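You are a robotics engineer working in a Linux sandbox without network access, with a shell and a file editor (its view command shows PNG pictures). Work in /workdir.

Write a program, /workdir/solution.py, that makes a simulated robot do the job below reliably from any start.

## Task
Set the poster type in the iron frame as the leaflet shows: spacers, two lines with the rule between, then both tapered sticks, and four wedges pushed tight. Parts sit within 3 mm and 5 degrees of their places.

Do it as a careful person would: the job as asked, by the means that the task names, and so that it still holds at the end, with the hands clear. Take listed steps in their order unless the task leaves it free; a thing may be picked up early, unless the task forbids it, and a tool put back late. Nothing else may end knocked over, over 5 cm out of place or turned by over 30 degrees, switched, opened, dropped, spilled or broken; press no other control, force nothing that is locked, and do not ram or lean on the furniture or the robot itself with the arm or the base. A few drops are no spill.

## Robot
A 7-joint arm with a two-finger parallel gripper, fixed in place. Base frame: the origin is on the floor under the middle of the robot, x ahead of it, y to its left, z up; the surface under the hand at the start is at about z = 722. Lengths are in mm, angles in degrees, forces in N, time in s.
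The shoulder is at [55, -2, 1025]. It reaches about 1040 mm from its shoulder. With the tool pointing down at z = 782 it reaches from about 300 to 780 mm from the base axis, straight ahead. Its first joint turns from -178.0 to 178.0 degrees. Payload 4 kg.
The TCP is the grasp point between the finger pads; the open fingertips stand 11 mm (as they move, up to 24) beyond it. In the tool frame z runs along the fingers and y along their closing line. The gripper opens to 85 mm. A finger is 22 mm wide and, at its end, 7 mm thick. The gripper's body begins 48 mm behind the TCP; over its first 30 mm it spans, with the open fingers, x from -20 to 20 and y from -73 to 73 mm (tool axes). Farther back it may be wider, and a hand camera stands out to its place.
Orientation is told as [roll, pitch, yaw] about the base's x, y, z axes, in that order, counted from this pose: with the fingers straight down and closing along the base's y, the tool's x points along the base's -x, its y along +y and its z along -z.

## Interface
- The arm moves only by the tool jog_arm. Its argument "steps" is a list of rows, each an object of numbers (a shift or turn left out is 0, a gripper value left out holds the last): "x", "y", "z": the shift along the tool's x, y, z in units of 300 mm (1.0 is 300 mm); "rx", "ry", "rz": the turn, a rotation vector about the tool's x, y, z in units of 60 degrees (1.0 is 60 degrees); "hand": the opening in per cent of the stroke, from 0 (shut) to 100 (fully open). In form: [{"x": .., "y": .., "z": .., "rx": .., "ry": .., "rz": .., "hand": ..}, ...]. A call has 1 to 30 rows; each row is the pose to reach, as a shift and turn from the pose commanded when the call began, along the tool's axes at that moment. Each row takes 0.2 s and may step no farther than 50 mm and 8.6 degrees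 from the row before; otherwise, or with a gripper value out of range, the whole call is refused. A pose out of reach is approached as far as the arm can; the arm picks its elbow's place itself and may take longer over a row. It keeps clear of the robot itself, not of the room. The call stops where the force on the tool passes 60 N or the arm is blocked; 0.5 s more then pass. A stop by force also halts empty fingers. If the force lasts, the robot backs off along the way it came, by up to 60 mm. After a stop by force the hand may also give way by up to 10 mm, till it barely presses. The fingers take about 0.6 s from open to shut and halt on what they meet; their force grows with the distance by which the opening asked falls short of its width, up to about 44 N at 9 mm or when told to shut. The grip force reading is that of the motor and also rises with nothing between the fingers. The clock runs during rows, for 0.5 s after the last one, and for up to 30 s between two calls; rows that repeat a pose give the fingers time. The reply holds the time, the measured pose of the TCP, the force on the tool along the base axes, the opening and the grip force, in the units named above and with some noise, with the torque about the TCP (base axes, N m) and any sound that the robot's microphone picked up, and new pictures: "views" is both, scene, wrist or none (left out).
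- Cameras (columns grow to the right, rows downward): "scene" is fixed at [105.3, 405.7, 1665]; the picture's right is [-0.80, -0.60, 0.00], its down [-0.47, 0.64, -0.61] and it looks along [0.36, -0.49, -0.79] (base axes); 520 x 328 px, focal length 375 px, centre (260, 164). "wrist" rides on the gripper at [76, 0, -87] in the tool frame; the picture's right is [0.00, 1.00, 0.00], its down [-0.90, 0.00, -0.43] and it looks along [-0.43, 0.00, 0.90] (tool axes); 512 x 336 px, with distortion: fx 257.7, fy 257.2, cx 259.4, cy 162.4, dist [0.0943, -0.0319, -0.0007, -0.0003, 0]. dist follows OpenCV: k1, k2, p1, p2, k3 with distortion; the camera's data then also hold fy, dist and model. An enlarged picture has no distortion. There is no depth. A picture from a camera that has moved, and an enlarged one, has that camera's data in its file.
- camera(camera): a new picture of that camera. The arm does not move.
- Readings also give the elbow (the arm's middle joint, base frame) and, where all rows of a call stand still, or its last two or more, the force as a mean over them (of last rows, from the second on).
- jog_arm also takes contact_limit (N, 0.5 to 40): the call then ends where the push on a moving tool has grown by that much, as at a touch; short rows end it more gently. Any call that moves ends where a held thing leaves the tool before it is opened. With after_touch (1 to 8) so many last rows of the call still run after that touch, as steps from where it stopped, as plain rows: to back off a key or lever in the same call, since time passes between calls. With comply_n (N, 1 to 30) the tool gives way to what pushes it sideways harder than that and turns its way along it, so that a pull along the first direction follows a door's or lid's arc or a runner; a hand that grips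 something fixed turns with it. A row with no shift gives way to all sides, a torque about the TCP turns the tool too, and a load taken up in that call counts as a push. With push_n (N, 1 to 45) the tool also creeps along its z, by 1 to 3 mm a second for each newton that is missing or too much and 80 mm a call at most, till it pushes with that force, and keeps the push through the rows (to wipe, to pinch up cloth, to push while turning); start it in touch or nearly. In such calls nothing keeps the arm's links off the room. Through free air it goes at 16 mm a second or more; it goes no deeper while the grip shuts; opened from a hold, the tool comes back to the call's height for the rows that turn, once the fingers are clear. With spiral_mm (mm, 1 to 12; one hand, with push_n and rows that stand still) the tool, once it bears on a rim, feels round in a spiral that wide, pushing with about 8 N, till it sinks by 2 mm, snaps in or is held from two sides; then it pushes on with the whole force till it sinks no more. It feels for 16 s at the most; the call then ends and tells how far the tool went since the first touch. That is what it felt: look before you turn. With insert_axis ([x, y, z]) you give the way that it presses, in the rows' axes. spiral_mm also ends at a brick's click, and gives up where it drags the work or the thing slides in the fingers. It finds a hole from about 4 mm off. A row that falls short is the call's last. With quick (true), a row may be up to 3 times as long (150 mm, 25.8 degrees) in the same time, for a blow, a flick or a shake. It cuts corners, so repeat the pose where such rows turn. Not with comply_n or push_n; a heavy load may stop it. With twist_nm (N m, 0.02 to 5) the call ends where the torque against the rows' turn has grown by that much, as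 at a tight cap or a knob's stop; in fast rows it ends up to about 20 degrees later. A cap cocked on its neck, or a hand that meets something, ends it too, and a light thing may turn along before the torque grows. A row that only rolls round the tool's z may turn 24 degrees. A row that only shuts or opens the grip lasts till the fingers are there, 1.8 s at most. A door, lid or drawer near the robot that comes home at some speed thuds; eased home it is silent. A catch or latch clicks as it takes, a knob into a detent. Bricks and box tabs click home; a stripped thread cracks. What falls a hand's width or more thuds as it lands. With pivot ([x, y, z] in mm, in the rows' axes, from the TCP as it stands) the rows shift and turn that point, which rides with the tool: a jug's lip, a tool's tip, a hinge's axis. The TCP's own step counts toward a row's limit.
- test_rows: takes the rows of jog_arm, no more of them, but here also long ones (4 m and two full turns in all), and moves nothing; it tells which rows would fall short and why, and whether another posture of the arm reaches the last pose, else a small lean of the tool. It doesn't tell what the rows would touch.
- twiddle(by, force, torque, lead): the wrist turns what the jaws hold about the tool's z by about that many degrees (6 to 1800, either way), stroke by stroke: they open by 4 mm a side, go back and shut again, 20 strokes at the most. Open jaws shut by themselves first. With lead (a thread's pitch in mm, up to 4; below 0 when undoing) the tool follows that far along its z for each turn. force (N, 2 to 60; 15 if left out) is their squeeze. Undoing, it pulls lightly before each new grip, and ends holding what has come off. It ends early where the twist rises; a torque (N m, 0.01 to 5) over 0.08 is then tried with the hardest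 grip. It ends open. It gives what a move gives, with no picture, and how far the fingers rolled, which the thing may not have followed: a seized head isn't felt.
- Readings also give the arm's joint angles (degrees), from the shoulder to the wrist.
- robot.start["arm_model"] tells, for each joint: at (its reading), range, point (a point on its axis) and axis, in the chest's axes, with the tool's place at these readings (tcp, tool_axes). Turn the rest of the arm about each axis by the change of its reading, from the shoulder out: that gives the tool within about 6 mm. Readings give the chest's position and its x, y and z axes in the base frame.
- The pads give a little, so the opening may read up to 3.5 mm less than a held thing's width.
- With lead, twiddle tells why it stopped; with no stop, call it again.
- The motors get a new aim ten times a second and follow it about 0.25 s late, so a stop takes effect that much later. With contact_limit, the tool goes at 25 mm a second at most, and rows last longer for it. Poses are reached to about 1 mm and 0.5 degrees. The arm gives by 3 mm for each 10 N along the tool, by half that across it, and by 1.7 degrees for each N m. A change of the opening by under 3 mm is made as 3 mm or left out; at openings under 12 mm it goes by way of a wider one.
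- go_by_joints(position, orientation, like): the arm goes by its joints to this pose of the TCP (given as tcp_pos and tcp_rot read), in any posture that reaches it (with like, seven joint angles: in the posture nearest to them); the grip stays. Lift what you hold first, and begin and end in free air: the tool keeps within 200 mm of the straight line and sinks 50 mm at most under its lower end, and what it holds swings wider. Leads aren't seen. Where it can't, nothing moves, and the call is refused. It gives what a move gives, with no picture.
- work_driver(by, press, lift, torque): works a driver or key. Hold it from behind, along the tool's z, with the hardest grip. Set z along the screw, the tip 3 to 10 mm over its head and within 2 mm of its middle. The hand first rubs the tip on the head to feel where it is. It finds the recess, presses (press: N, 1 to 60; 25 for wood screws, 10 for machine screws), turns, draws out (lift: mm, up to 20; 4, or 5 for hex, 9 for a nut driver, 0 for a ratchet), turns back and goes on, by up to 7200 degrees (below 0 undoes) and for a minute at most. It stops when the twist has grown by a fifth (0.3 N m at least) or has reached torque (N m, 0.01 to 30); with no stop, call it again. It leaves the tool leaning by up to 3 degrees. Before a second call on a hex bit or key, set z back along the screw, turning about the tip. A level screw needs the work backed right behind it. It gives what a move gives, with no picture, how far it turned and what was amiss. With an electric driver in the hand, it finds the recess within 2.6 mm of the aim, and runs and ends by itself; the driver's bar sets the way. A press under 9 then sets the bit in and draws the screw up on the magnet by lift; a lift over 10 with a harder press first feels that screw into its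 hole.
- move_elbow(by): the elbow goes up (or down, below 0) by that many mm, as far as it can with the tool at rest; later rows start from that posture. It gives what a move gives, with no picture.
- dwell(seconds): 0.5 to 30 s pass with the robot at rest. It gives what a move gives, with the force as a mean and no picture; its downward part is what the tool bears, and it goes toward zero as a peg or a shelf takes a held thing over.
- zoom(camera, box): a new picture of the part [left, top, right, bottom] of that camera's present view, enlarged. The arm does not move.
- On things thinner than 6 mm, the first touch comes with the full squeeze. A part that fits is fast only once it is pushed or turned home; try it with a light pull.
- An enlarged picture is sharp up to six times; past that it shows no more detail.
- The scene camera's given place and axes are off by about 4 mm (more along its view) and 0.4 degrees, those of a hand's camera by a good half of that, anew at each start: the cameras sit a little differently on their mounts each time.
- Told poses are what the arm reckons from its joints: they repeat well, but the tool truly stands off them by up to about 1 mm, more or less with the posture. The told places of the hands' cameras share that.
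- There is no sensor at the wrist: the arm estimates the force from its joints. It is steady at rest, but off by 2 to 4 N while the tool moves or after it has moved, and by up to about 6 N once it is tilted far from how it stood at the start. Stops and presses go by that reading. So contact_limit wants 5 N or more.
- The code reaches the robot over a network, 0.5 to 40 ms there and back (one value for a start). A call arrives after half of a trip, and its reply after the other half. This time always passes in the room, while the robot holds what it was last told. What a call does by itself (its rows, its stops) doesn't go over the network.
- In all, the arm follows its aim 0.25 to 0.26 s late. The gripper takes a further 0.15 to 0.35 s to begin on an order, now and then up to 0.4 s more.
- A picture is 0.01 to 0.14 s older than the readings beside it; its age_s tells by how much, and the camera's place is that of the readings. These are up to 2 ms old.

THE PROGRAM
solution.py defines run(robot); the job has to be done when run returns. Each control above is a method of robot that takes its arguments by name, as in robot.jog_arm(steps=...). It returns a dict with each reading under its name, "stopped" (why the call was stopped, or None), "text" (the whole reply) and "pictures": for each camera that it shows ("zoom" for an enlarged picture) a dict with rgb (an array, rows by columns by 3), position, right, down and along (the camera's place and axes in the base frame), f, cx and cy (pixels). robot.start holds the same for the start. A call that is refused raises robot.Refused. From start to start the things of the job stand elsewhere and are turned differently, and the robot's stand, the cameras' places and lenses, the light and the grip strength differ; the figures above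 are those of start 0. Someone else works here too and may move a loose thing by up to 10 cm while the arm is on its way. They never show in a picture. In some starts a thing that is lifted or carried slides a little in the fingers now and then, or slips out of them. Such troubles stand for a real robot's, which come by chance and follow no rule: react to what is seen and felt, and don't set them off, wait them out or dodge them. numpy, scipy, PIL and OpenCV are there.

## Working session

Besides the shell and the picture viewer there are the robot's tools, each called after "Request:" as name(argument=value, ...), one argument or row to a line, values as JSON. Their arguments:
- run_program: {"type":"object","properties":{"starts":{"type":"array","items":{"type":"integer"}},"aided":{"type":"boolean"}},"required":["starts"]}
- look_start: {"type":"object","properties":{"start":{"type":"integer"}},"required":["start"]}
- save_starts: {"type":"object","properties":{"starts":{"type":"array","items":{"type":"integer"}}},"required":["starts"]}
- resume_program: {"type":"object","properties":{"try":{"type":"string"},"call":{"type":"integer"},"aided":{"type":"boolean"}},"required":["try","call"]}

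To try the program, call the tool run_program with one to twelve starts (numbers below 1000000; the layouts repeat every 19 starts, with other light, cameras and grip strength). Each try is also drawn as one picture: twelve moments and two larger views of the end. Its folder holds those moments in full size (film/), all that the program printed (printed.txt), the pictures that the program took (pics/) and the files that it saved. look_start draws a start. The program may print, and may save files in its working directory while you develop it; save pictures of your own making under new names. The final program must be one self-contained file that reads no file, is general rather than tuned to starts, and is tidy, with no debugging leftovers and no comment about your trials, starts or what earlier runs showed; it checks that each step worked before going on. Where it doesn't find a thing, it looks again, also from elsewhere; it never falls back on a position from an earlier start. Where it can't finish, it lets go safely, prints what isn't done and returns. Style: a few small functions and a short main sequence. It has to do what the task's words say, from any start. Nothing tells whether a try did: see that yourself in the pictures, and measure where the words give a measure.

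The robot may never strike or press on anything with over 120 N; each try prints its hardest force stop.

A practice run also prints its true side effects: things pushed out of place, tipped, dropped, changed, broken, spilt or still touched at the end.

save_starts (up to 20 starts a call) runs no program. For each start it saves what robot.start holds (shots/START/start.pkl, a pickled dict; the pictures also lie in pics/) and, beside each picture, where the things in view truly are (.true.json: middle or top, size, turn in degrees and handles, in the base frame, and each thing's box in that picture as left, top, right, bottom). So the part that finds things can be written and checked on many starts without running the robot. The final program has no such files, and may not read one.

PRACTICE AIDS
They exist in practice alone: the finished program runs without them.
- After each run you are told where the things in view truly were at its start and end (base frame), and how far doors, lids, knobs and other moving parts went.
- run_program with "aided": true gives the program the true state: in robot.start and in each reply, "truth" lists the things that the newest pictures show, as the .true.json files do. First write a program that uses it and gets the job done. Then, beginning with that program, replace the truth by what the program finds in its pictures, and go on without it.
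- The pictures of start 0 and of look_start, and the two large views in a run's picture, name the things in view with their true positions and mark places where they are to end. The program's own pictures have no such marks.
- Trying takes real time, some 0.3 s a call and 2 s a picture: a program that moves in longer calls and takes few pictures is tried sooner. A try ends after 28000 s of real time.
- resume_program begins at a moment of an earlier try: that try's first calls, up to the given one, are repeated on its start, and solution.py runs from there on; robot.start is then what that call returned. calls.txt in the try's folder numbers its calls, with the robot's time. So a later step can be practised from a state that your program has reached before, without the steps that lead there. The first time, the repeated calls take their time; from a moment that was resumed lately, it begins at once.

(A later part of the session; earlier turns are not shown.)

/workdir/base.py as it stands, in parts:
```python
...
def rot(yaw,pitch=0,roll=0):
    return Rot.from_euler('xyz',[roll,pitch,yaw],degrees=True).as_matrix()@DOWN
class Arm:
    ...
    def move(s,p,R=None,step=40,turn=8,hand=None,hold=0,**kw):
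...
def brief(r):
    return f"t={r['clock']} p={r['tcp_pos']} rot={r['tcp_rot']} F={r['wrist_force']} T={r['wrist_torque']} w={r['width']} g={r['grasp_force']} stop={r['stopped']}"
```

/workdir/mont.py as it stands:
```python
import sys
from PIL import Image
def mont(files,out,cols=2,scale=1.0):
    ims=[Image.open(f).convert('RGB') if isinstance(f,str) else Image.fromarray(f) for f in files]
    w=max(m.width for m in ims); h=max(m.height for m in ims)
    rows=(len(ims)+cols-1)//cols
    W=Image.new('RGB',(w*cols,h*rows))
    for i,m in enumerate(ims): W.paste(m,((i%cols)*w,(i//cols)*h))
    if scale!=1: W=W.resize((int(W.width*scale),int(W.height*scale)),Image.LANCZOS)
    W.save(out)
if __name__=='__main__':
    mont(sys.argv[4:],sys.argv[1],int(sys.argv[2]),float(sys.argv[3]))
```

View /workdir/v/a.png

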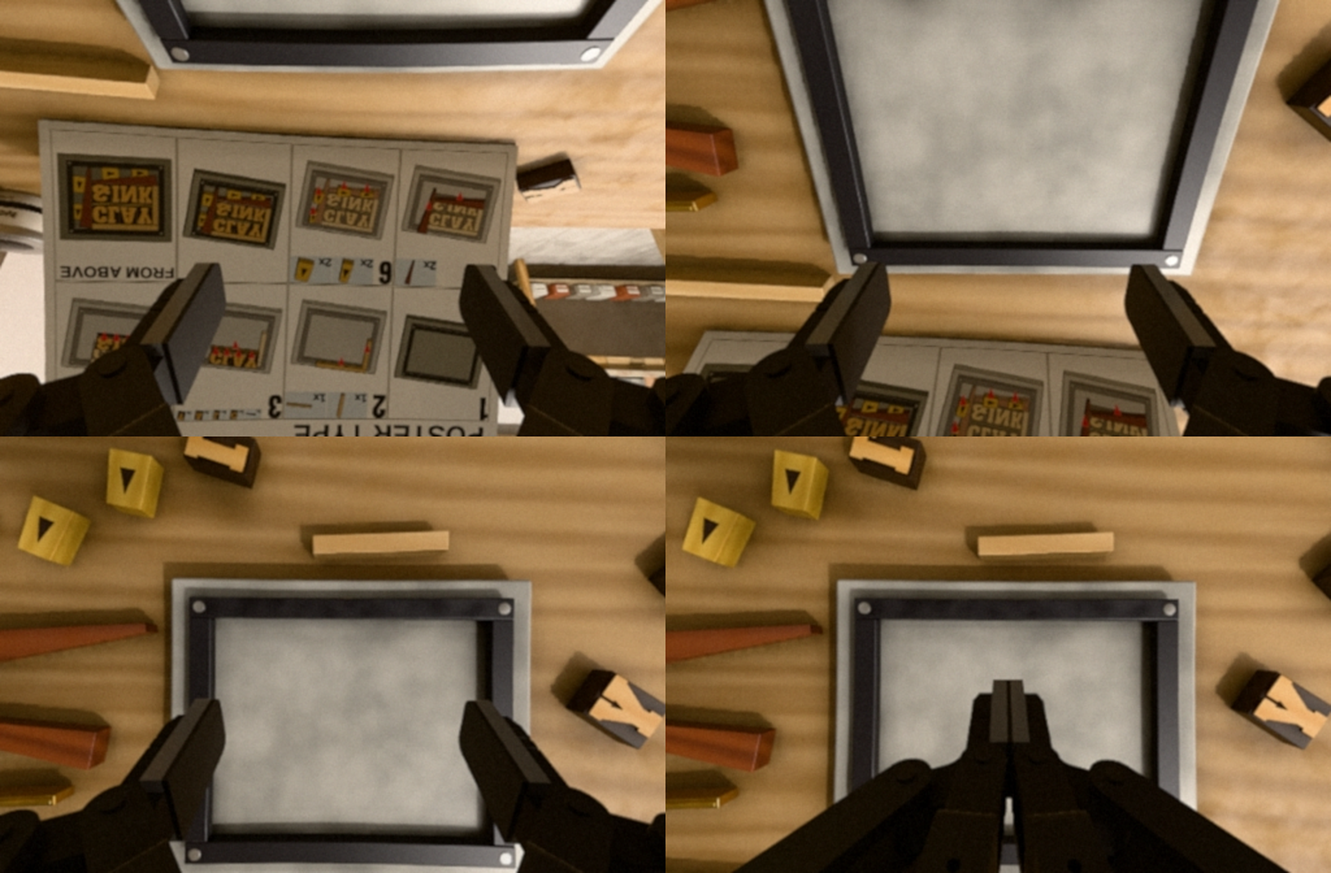

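View /workdir/v/b.png

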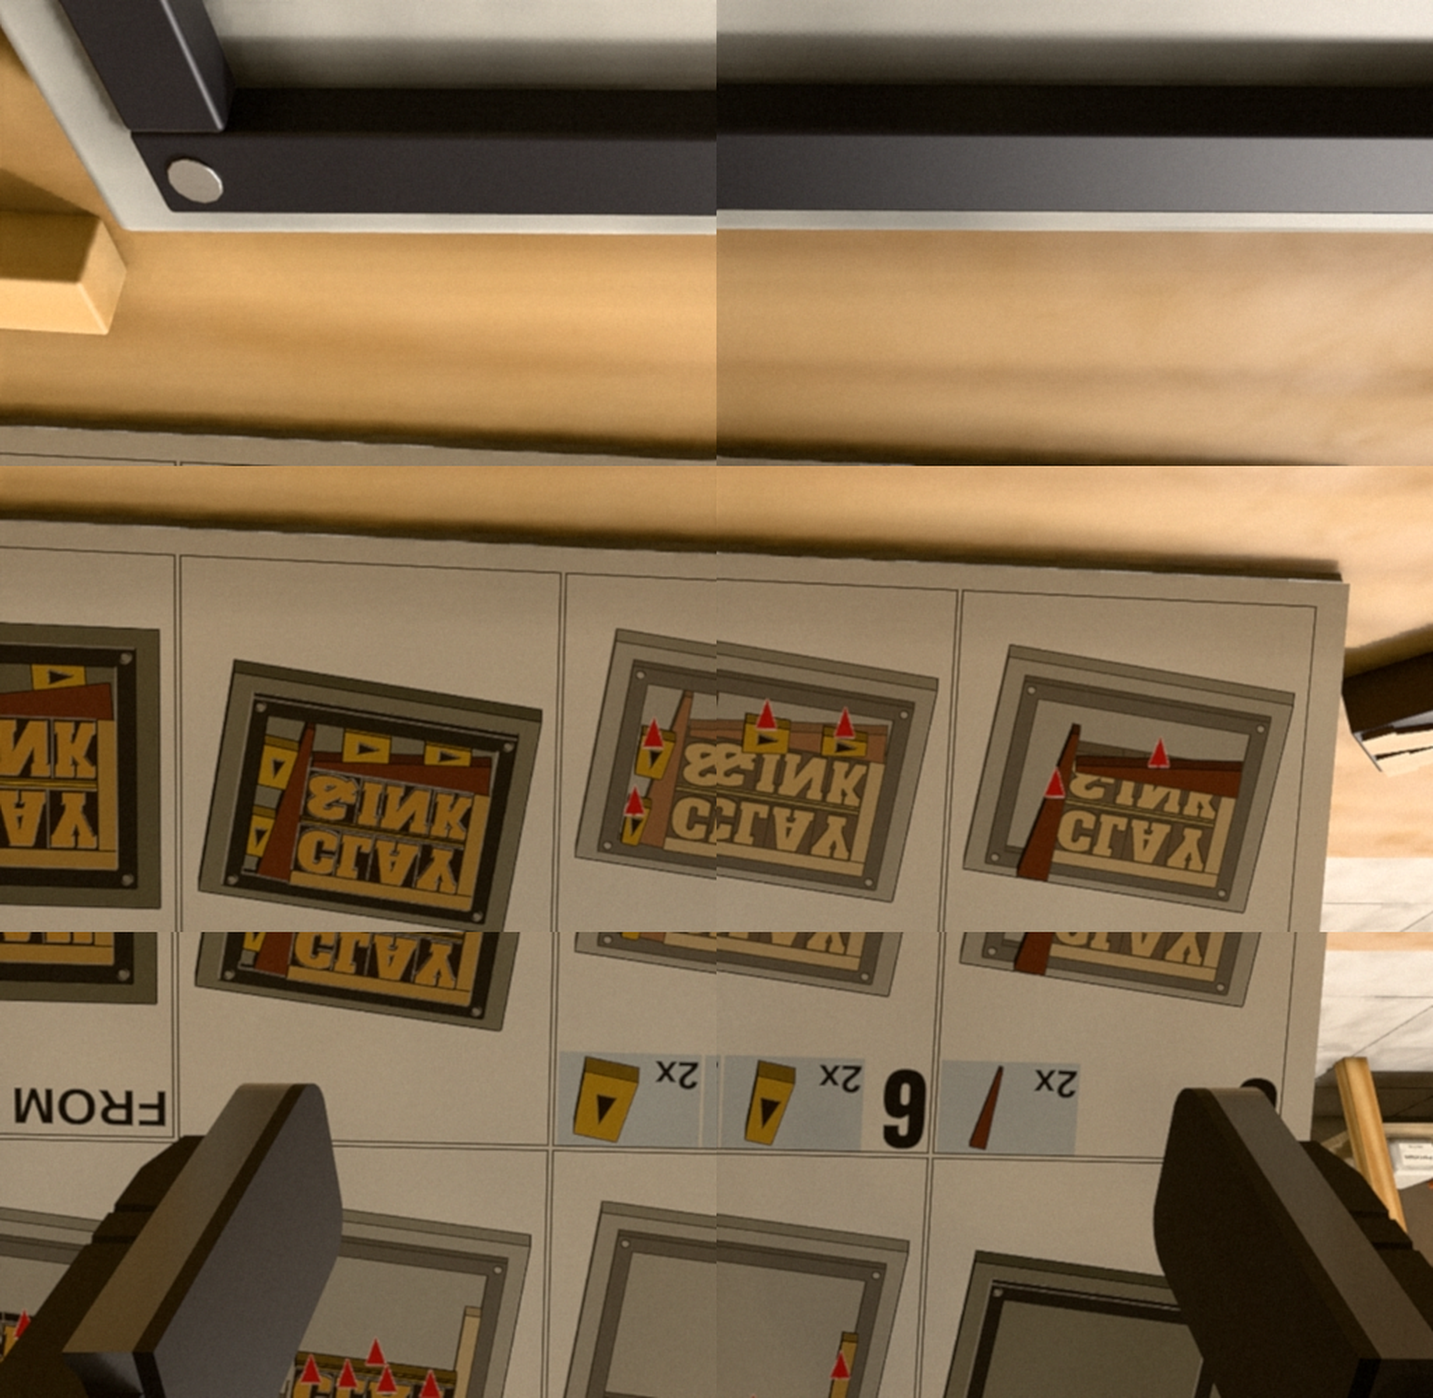

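```bash
cd /workdir; python3 - <<'E'
import json,pickle,collections
d=collections.defaultdict(set)
for s in range(19):
    t=json.load(open(f'shots/{s}/pics/000_scene.true.json'))['things']
    for a in t: d[a['name']].add((tuple(a['size']),tuple(a['foot_top_z'])))
for k,v in d.items(): print(k,v)
import numpy as np
from mont import mont
ims=[pickle.load(open(f'shots/{s}/start.pkl','rb'))['pictures']['scene']['rgb'] for s in range(19)]
mont(ims[:9],'v/a.png',3); mont(ims[9:],'v/b.png',3)
E
cat > exp1.py <<'E'
def run(robot):
    A=Arm(robot); keep=[]
    def shot(r):
        keep.append(r); print(brief(r))
    r=A.move([630,-290,850],rot(0,-30),views='both'); shot(r); 
    for box in ([170,70,342,183],[170,120,342,233],[200,100,300,166],[200,140,300,206]):
        keep.append(robot.zoom(camera='wrist',box=box))
    pickle.dump(keep,open('keep.pkl','wb'))
E
cat base.py exp1.py > solution.py
```

```text
long spacer {((167.0, 15.0, 19.0), (722.0, 741.0))}
short spacer {((108.0, 15.0, 19.0), (722.0, 741.0))}
letter c block {((38.0, 50.0, 23.0), (722.0, 745.0))}
letter l block {((31.0, 50.0, 23.0), (722.0, 745.0))}
letter a block {((43.0, 50.0, 23.0), (722.0, 745.0))}
letter y block {((40.0, 50.0, 23.0), (722.0, 745.0))}
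ampersand block {((49.0, 50.0, 23.0), (722.0, 745.0))}
letter i block {((21.0, 50.0, 23.0), (722.0, 745.0))}
letter n block {((46.0, 50.0, 23.0), (722.0, 745.0))}
letter k block {((36.0, 50.0, 23.0), (722.0, 745.0))}
brass rule {((152.0, 8.0, 23.0), (722.0, 745.0))}
tapered stick {((161.0, 30.0, 19.0), (722.0, 741.0))}
wide wedge {((42.0, 32.0, 19.0), (722.0, 741.0))}
narrow wedge {((42.0, 21.0, 19.0), (722.0, 741.0))}
```

Request:
run_program(
  starts=[0],
)

```text
start 0: the program ran to its end; ended at 3 s after 5 calls; force stops 0; side effects: none; picture: runs/005_start0/film.png
truly, at the start (base frame, mm): long spacer middle [644.0, -394.0, 731.0], turned -95.0 degrees; short spacer middle [367.0, -129.0, 731.0], turned 92.0 degrees; letter c block middle [555.0, 174.0, 734.0], turned -90.0 degrees; letter l block middle [296.0, -255.0, 734.0], turned -16.0 degrees; letter a block middle [392.0, 121.0, 734.0], turned -137.0 degrees; letter y block middle [497.0, 58.0, 734.0], turned 147.0 degrees; ampersand block middle [747.0, 206.0, 734.0], turned -106.0 degrees; letter i block middle [286.0, 132.0, 734.0], turned 136.0 degrees; letter n block middle [573.0, 324.0, 734.0], turned 29.0 degrees; letter k block middle [786.0, 46.0, 734.0], turned 40.0 degrees; brass rule middle [572.0, -455.0, 734.0], turned -89.0 degrees; tapered stick middle [519.0, -433.0, 731.0], turned -100.0 degrees; tapered stick middle [447.0, -395.0, 731.0], turned 98.0 degrees; wide wedge middle [321.0, -327.0, 731.0], turned -9.0 degrees; wide wedge middle [361.0, -389.0, 731.0], turned -22.0 degrees; narrow wedge middle [361.0, -456.0, 731.0], turned -13.0 degrees
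truly, at the end (base frame, mm): long spacer middle [644.0, -394.0, 731.0], turned -95.0 degrees; short spacer middle [367.0, -129.0, 731.0], turned 92.0 degrees; letter c block middle [555.0, 174.0, 734.0], turned -90.0 degrees; letter l block middle [296.0, -255.0, 734.0], turned -16.0 degrees; letter a block middle [392.0, 121.0, 734.0], turned -137.0 degrees; letter y block middle [497.0, 58.0, 734.0], turned 147.0 degrees; ampersand block middle [747.0, 206.0, 734.0], turned -106.0 degrees; letter i block middle [286.0, 132.0, 734.0], turned 136.0 degrees; letter n block middle [573.0, 324.0, 734.0], turned 29.0 degrees; letter k block middle [786.0, 46.0, 734.0], turned 40.0 degrees; brass rule middle [572.0, -455.0, 734.0], turned -89.0 degrees; tapered stick middle [519.0, -433.0, 731.0], turned -100.0 degrees; tapered stick middle [447.0, -395.0, 731.0], turned 98.0 degrees; wide wedge middle [321.0, -327.0, 731.0], turned -9.0 degrees; wide wedge middle [361.0, -389.0, 731.0], turned -22.0 degrees; narrow wedge middle [361.0, -456.0, 731.0], turned -13.0 degrees
t=3.3 p=[630.4, -290.1, 850.5] rot=[0.2, -30.0, -0.2] F=[-1.0, 2.6, -0.1] T=[-0.41, -0.3, -0.16] w=85.1 g=0.0 stop=None
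```

View /workdir/v/a.png

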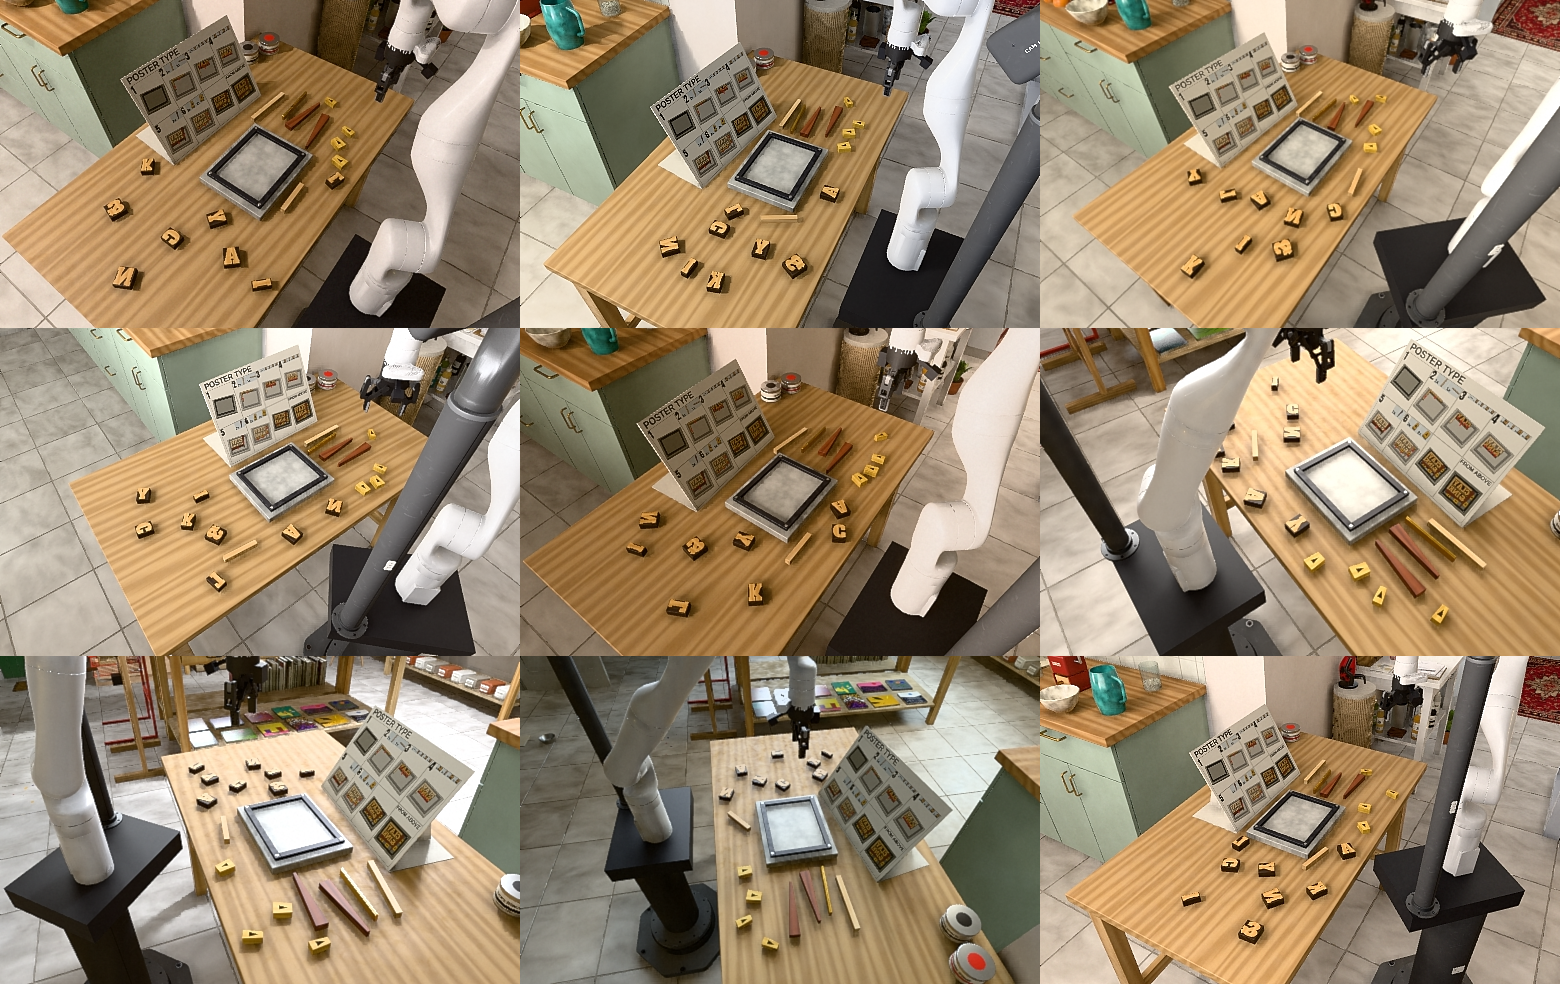

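View /workdir/v/b.png

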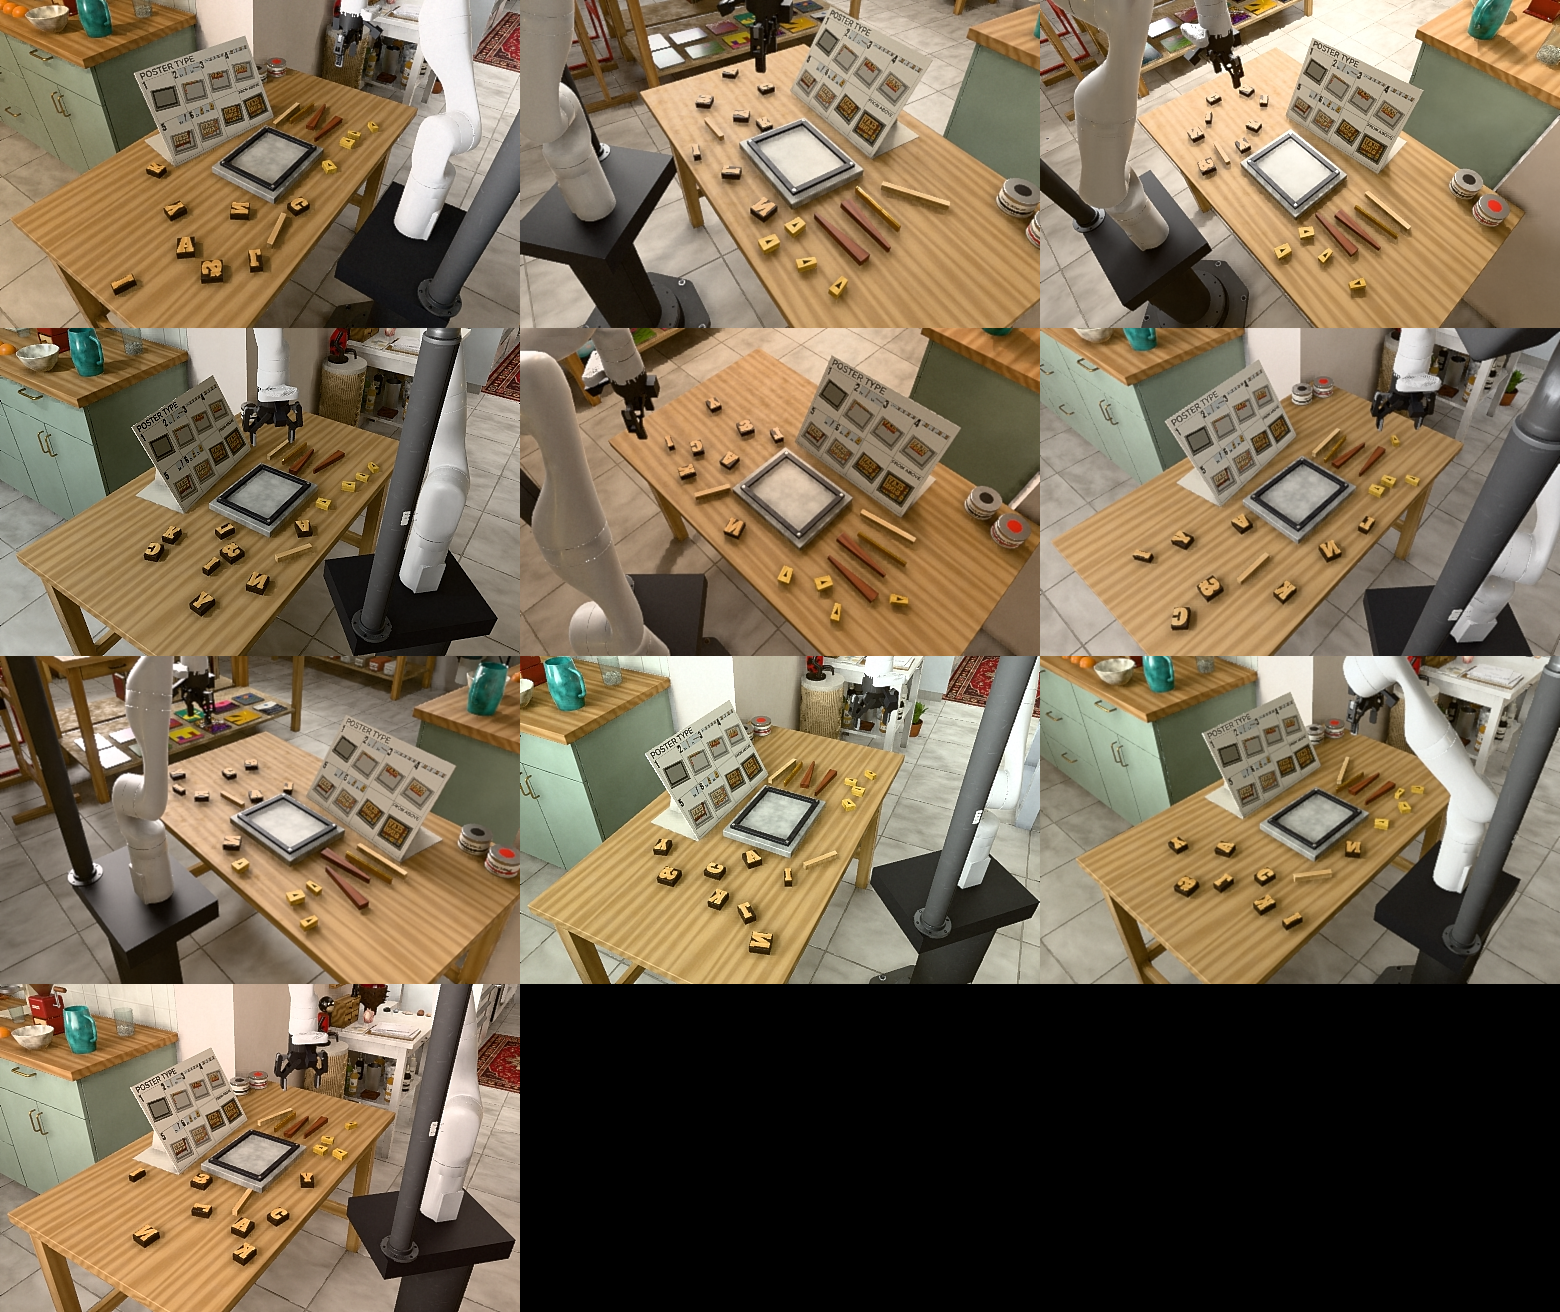

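```bash
cd /workdir; python3 - <<'E'
from PIL import Image
import numpy as np
from mont import mont
ims=[np.array(Image.open(f'runs/005_start0/pics/{n}.png').rotate(180)) for n in ['001_wrist','002_zoom','003_zoom','004_zoom','005_zoom']]
mont(ims,'v/a.png',2,1.4)
E
```

```text
(no output)
```

View /workdir/v/a.png

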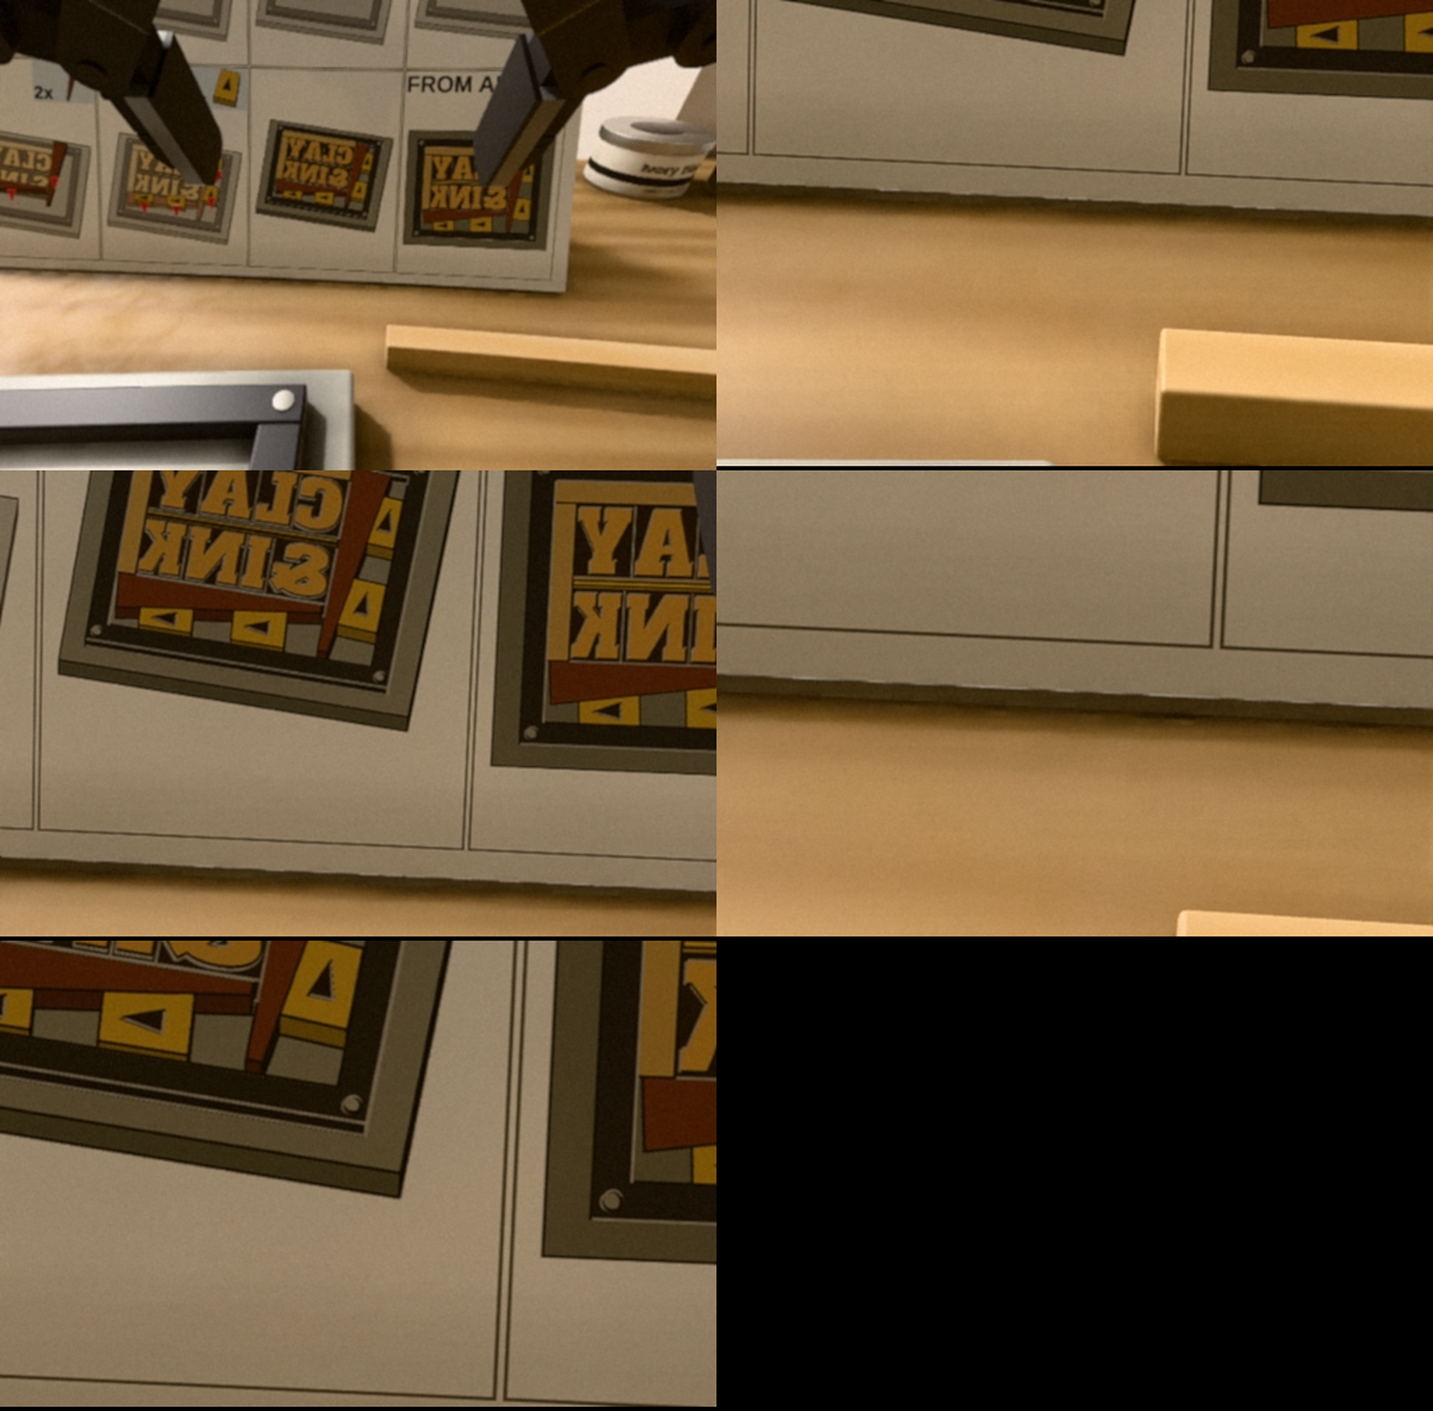

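```bash
cd /workdir; cat > exp1.py <<'E'
def run(robot):
    A=Arm(robot); keep=[]
    def shot(r):
        keep.append(r); print(brief(r))
    r=A.move([660,-375,850],rot(0,-42),views='both',hold=2); shot(r); 
    for box in ([160,80,352,206],[190,100,320,185],[190,140,320,225]):
        keep.append(robot.zoom(camera='wrist',box=box))
    # frame from several sides
    for p,R in (([480,-160,900],rot(0,25.5)),([500,-160,880],rot(0,0)),([530,-200,880],rot(90,0)),([530,-120,880],rot(-90,0))):
        r=A.move(p,R,views='both',hold=2); shot(r)
        for box in ([0,0,256,168],[256,0,512,168],[128,0,384,168],[128,120,384,288],[0,120,256,288],[256,120,512,288]):
            keep.append(robot.zoom(camera='wrist',box=box))
    pickle.dump(keep,open('keep.pkl','wb'))
E
cat base.py exp1.py > solution.py
```

```text
(no output)
```

Request:
run_program(
  starts=[0],
  aided=true,
)

```text
start 0: the program ran to its end; ended at 17 s after 32 calls; force stops 0; side effects: none; picture: runs/006_start0/film.png
truly, at the start (base frame, mm): long spacer middle [644.0, -394.0, 731.0], turned -95.0 degrees; short spacer middle [367.0, -129.0, 731.0], turned 92.0 degrees; letter c block middle [555.0, 174.0, 734.0], turned -90.0 degrees; letter l block middle [296.0, -255.0, 734.0], turned -16.0 degrees; letter a block middle [392.0, 121.0, 734.0], turned -137.0 degrees; letter y block middle [497.0, 58.0, 734.0], turned 147.0 degrees; ampersand block middle [747.0, 206.0, 734.0], turned -106.0 degrees; letter i block middle [286.0, 132.0, 734.0], turned 136.0 degrees; letter n block middle [573.0, 324.0, 734.0], turned 29.0 degrees; letter k block middle [786.0, 46.0, 734.0], turned 40.0 degrees; brass rule middle [572.0, -455.0, 734.0], turned -89.0 degrees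; tapered stick middle [519.0, -433.0, 731.0], turned -100.0 degrees; tapered stick middle [447.0, -395.0, 731.0], turned 98.0 degrees; wide wedge middle [321.0, -327.0, 731.0], turned -9.0 degrees; wide wedge middle [361.0, -389.0, 731.0], turned -22.0 degrees; narrow wedge middle [361.0, -456.0, 731.0], turned -13.0 degrees
truly, at the end (base frame, mm): long spacer middle [644.0, -394.0, 731.0], turned -95.0 degrees; short spacer middle [367.0, -129.0, 731.0], turned 92.0 degrees; letter c block middle [555.0, 174.0, 734.0], turned -90.0 degrees; letter l block middle [296.0, -255.0, 734.0], turned -16.0 degrees; letter a block middle [392.0, 121.0, 734.0], turned -137.0 degrees; letter y block middle [497.0, 58.0, 734.0], turned 147.0 degrees; ampersand block middle [747.0, 206.0, 734.0], turned -106.0 degrees; letter i block middle [286.0, 132.0, 734.0], turned 136.0 degrees; letter n block middle [573.0, 324.0, 734.0], turned 29.0 degrees; letter k block middle [786.0, 46.0, 734.0], turned 40.0 degrees; brass rule middle [572.0, -455.0, 734.0], turned -89.0 degrees; tapered stick middle [519.0, -433.0, 731.0], turned -100.0 degrees; tapered stick middle [447.0, -395.0, 731.0], turned 98.0 degrees; wide wedge middle [321.0, -327.0, 731.0], turned -9.0 degrees; wide wedge middle [361.0, -389.0, 731.0], turned -22.0 degrees; narrow wedge middle [361.0, -456.0, 731.0], turned -13.0 degrees
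t=3.1 p=[660.3, -375.0, 850.2] rot=[0.1, -42.0, -0.3] F=[-0.7, 1.5, -0.7] T=[-0.26, -0.28, -0.16] w=85.1 g=0.1 stop=None
t=5.9 p=[480.0, -160.4, 900.1] rot=[-0.1, 25.4, 0.0] F=[-0.3, 0.7, 0.3] T=[-0.01, -0.19, 0.06] w=85.1 g=0.0 stop=None
t=7.8 p=[500.0, -159.8, 880.1] rot=[-0.1, -0.1, 0.0] F=[-0.5, -0.4, 0.5] T=[0.2, -0.17, 0.11] w=85.1 g=0.0 stop=None
t=11.3 p=[530.5, -200.2, 880.0] rot=[0.1, -0.1, 90.0] F=[-1.1, -0.1, -0.7] T=[0.03, -0.19, -0.04] w=85.1 g=0.1 stop=None
t=16.9 p=[530.1, -128.7, 880.5] rot=[0.0, 0.1, -70.1] F=[-0.5, -0.5, 0.7] T=[0.13, -0.27, 0.05] w=85.1 g=0.1 stop=None
```

```bash
cd /workdir; python3 - <<'E'
from PIL import Image
import numpy as np,pickle
from mont import mont
k=pickle.load(open('runs/006_start0/keep.pkl','rb'))
for r in k:
    if 'tcp_pos' in r and 'wrist' in r['pictures']: print(r['text'],'\n', [x for x in r if x not in('text','pictures')]) if r['clock']>10 else None
ims=[k[0]['pictures']['wrist']['rgb']]+[k[i]['pictures']['zoom']['rgb'] for i in (1,2,3)]
mont([np.ascontiguousarray(i[::-1,::-1]) for i in ims],'v/a.png',2,1.5)
E
```

```text
clock: 11.3
tcp_pos: [530.5, -200.2, 880.0]
tcp_rot: [0.1, -0.1, 90.0]
wrist_force: [-1.1, -0.1, -0.7]
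mean force: [-0.92, 0.13, -0.42]
wrist_torque: [0.03, -0.19, -0.04]
width: 85.1
grasp_force: 0.1
joint angles: [-31.9, 37.5, -14.3, 86.7, 10.3, 57.2, -75.2]
elbow: [273.8, -139.0, 1358.9]
joints allow a turn about the tool's z of: [150.0, -290.0]
chest position: [0.1, 0.1, 1024.7]
chest axes: [[1.0, 0.0, 0.0], [0.0, 1.0, 0.0], [0.0, 0.0, 1.0]] 
 ['stopped', 'clock', 'tcp_pos', 'tcp_rot', 'wrist_force', 'mean force', 'wrist_torque', 'width', 'grasp_force', 'joint angles', 'elbow', "joints allow a turn about the tool's z of", 'chest position', 'chest axes', 'truth']
clock: 16.9
tcp_pos: [530.1, -128.7, 880.5]
tcp_rot: [0.0, 0.1, -70.1]
wrist_force: [-0.5, -0.5, 0.7]
wrist_torque: [0.13, -0.27, 0.05]
width: 85.1
grasp_force: 0.1
joint angles: [21.9, 85.7, 117.9, 94.0, -83.1, 117.5, -175.2]
elbow: [454.8, 143.0, 1051.0]
out of reach, approached as far as the arm can: row 21 (row 21: joint 6, 7 at its end (1 is at the shoulder); short by 2.0 mm and 4.0 degrees)
joints allow a turn about the tool's z of: [0.0, -360.0]
chest position: [0.1, 0.1, 1024.7]
chest axes: [[1.0, 0.0, 0.0], [0.0, 1.0, 0.0], [0.0, 0.0, 1.0]] 
 ['stopped', 'clock', 'tcp_pos', 'tcp_rot', 'wrist_force', 'wrist_torque', 'width', 'grasp_force', 'joint angles', 'elbow', 'out of reach, approached as far as the arm can', "joints allow a turn about the tool's z of", 'chest position', 'chest axes', 'truth']
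```

View /workdir/v/a.png

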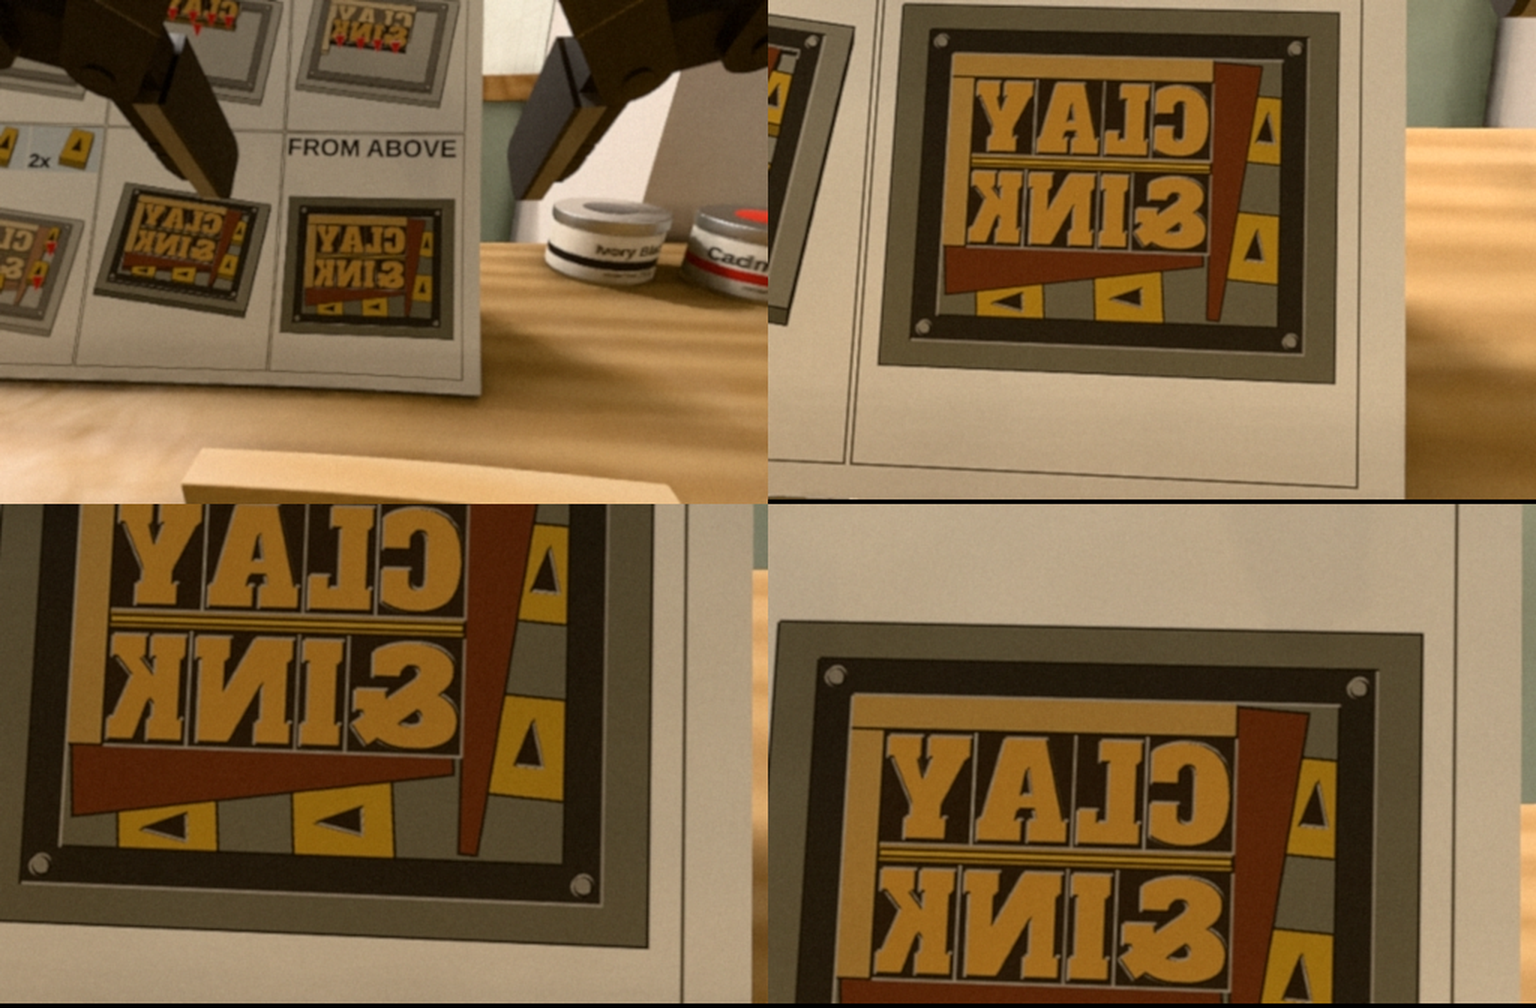

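```bash
cd /workdir; cat > geo.py <<'E'
import numpy as np, cv2
def project(c,P):
    P=np.asarray(P,float); d=P-c['position']
    z=d@c['along']; x=d@c['right']/z; y=d@c['down']/z
    if 'dist' in c and c['dist'] is not None:
        k1,k2,p1,p2,k3=c['dist']; r2=x*x+y*y; g=1+r2*(k1+r2*(k2+r2*k3))
        x,y=x*g+2*p1*x*y+p2*(r2+2*x*x), y*g+p1*(r2+2*y*y)+2*p2*x*y
    return np.stack([c['f']*x+c['cx'],c.get('fy',c['f'])*y+c['cy']],-1)
def ray(c,uv):
    uv=np.asarray(uv,float)
    x=(uv[...,0]-c['cx'])/c['f']; y=(uv[...,1]-c['cy'])/c.get('fy',c['f'])
    if 'dist' in c and c['dist'] is not None:
        q=cv2.undistortPoints(np.stack([x,y],-1).reshape(-1,1,2),np.eye(3),np.array(c['dist'],float)).reshape(x.shape+(2,)); x,y=q[...,0],q[...,1]
    return x[...,None]*c['right']+y[...,None]*c['down']+c['along']
def onplane(c,uv,z):
    d=ray(c,uv); return c['position']+d*((z-c['position'][2])/d[...,2])[...,None]
def ortho(c,cx,cy,z,W,H,res,yaw=0,off=0.0):
    u=(np.arange(int(W/res))+.5)*res-W/2; v=(np.arange(int(H/res))+.5)*res-H/2
    U,V=np.meshgrid(u,v); a=np.radians(yaw)
    X=cx-V*np.cos(a)+U*np.sin(a); Y=cy-V*np.sin(a)-U*np.cos(a)
    uv=(project(c,np.stack([X,Y,np.full_like(X,z)],-1))-off).astype(np.float32)
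    return cv2.remap(c['rgb'],uv[...,0],uv[...,1],cv2.INTER_LINEAR)
E
python3 - <<'E'
import numpy as np,pickle,cv2
from geo import *
from mont import mont
k=pickle.load(open('runs/006_start0/keep.pkl','rb'))
# find rivets and triangulate
for i,r in enumerate(k):
    for n,c in r['pictures'].items():
        if n!='scene': print(i,n,c['position'],c['f'],c.get('fy'),c['cx'],c['cy'],c['rgb'].shape)
mont([k[i]['pictures']['wrist']['rgb'] for i in (4,11,18,25)],'v/a.png',2,1.3)
E
```

```text
0 wrist [ 545.3 -375.2  864.1] 257.7 257.2 259.4 162.4 (336, 512, 3)
1 zoom [ 545.3 -375.2  864. ] 684.4 None 264.6 217.0 (333, 512, 3)
2 zoom [ 545.3 -375.2  864. ] 1011.8 None 272.9 243.8 (333, 512, 3)
3 zoom [ 545.2 -375.2  864. ] 1010.8 None 272.7 87.7 (333, 512, 3)
4 wrist [ 448.7 -161.1 1011. ] 257.7 257.2 259.4 162.4 (336, 512, 3)
5 zoom [ 448.7 -161.1 1011. ] 525.1 None 508.6 321.2 (333, 512, 3)
6 zoom [ 448.7 -161.1 1011. ] 525.1 None 15.8 321.2 (333, 512, 3)
7 zoom [ 448.7 -161.1 1011. ] 525.1 None 262.3 321.2 (333, 512, 3)
8 zoom [ 448.7 -161.1 1011. ] 517.1 None 262.3 84.9 (333, 512, 3)
9 zoom [ 448.7 -161.1 1011. ] 517.1 None 504.7 84.9 (333, 512, 3)
10 zoom [ 448.7 -161.1 1011. ] 517.1 None 19.6 84.9 (333, 512, 3)
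11 wrist [ 423.9 -160.7  966.6] 257.7 257.2 259.4 162.4 (336, 512, 3)
12 zoom [ 423.9 -160.7  966.6] 525.1 None 508.6 321.2 (333, 512, 3)
13 zoom [ 423.9 -160.7  966.6] 525.1 None 15.8 321.2 (333, 512, 3)
14 zoom [ 423.9 -160.7  966.6] 525.1 None 262.3 321.2 (333, 512, 3)
15 zoom [ 423.9 -160.7  966.6] 517.1 None 262.3 84.9 (333, 512, 3)
16 zoom [ 423.9 -160.7  966.6] 517.1 None 504.7 84.9 (333, 512, 3)
17 zoom [ 423.9 -160.7  966.6] 517.1 None 19.6 84.9 (333, 512, 3)
18 wrist [ 530.6 -277.   966.7] 257.7 257.2 259.4 162.4 (336, 512, 3)
19 zoom [ 530.6 -277.   966.8] 525.1 None 508.6 321.2 (333, 512, 3)
20 zoom [ 530.6 -277.   966.8] 525.1 None 15.8 321.2 (333, 512, 3)
21 zoom [ 530.5 -277.   966.8] 525.1 None 262.3 321.2 (333, 512, 3)
22 zoom [ 530.5 -277.   966.8] 517.1 None 262.3 84.9 (333, 512, 3)
23 zoom [ 530.5 -276.9  966.8] 517.1 None 504.7 84.9 (333, 512, 3)
24 zoom [ 530.5 -276.9  966.8] 517.1 None 19.6 84.9 (333, 512, 3)
25 wrist [504.2 -58.5 967.6] 257.7 257.2 259.4 162.4 (336, 512, 3)
26 zoom [504.2 -58.6 967.6] 525.1 None 508.6 321.2 (333, 512, 3)
27 zoom [504.2 -58.6 967.6] 525.1 None 15.8 321.2 (333, 512, 3)
28 zoom [504.2 -58.7 967.6] 525.1 None 262.3 321.2 (333, 512, 3)
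29 zoom [504.2 -58.7 967.6] 517.1 None 262.3 84.9 (333, 512, 3)
30 zoom [504.2 -58.7 967.6] 517.1 None 504.7 84.9 (333, 512, 3)
31 zoom [504.2 -58.8 967.6] 517.1 None 19.6 84.9 (333, 512, 3)
```

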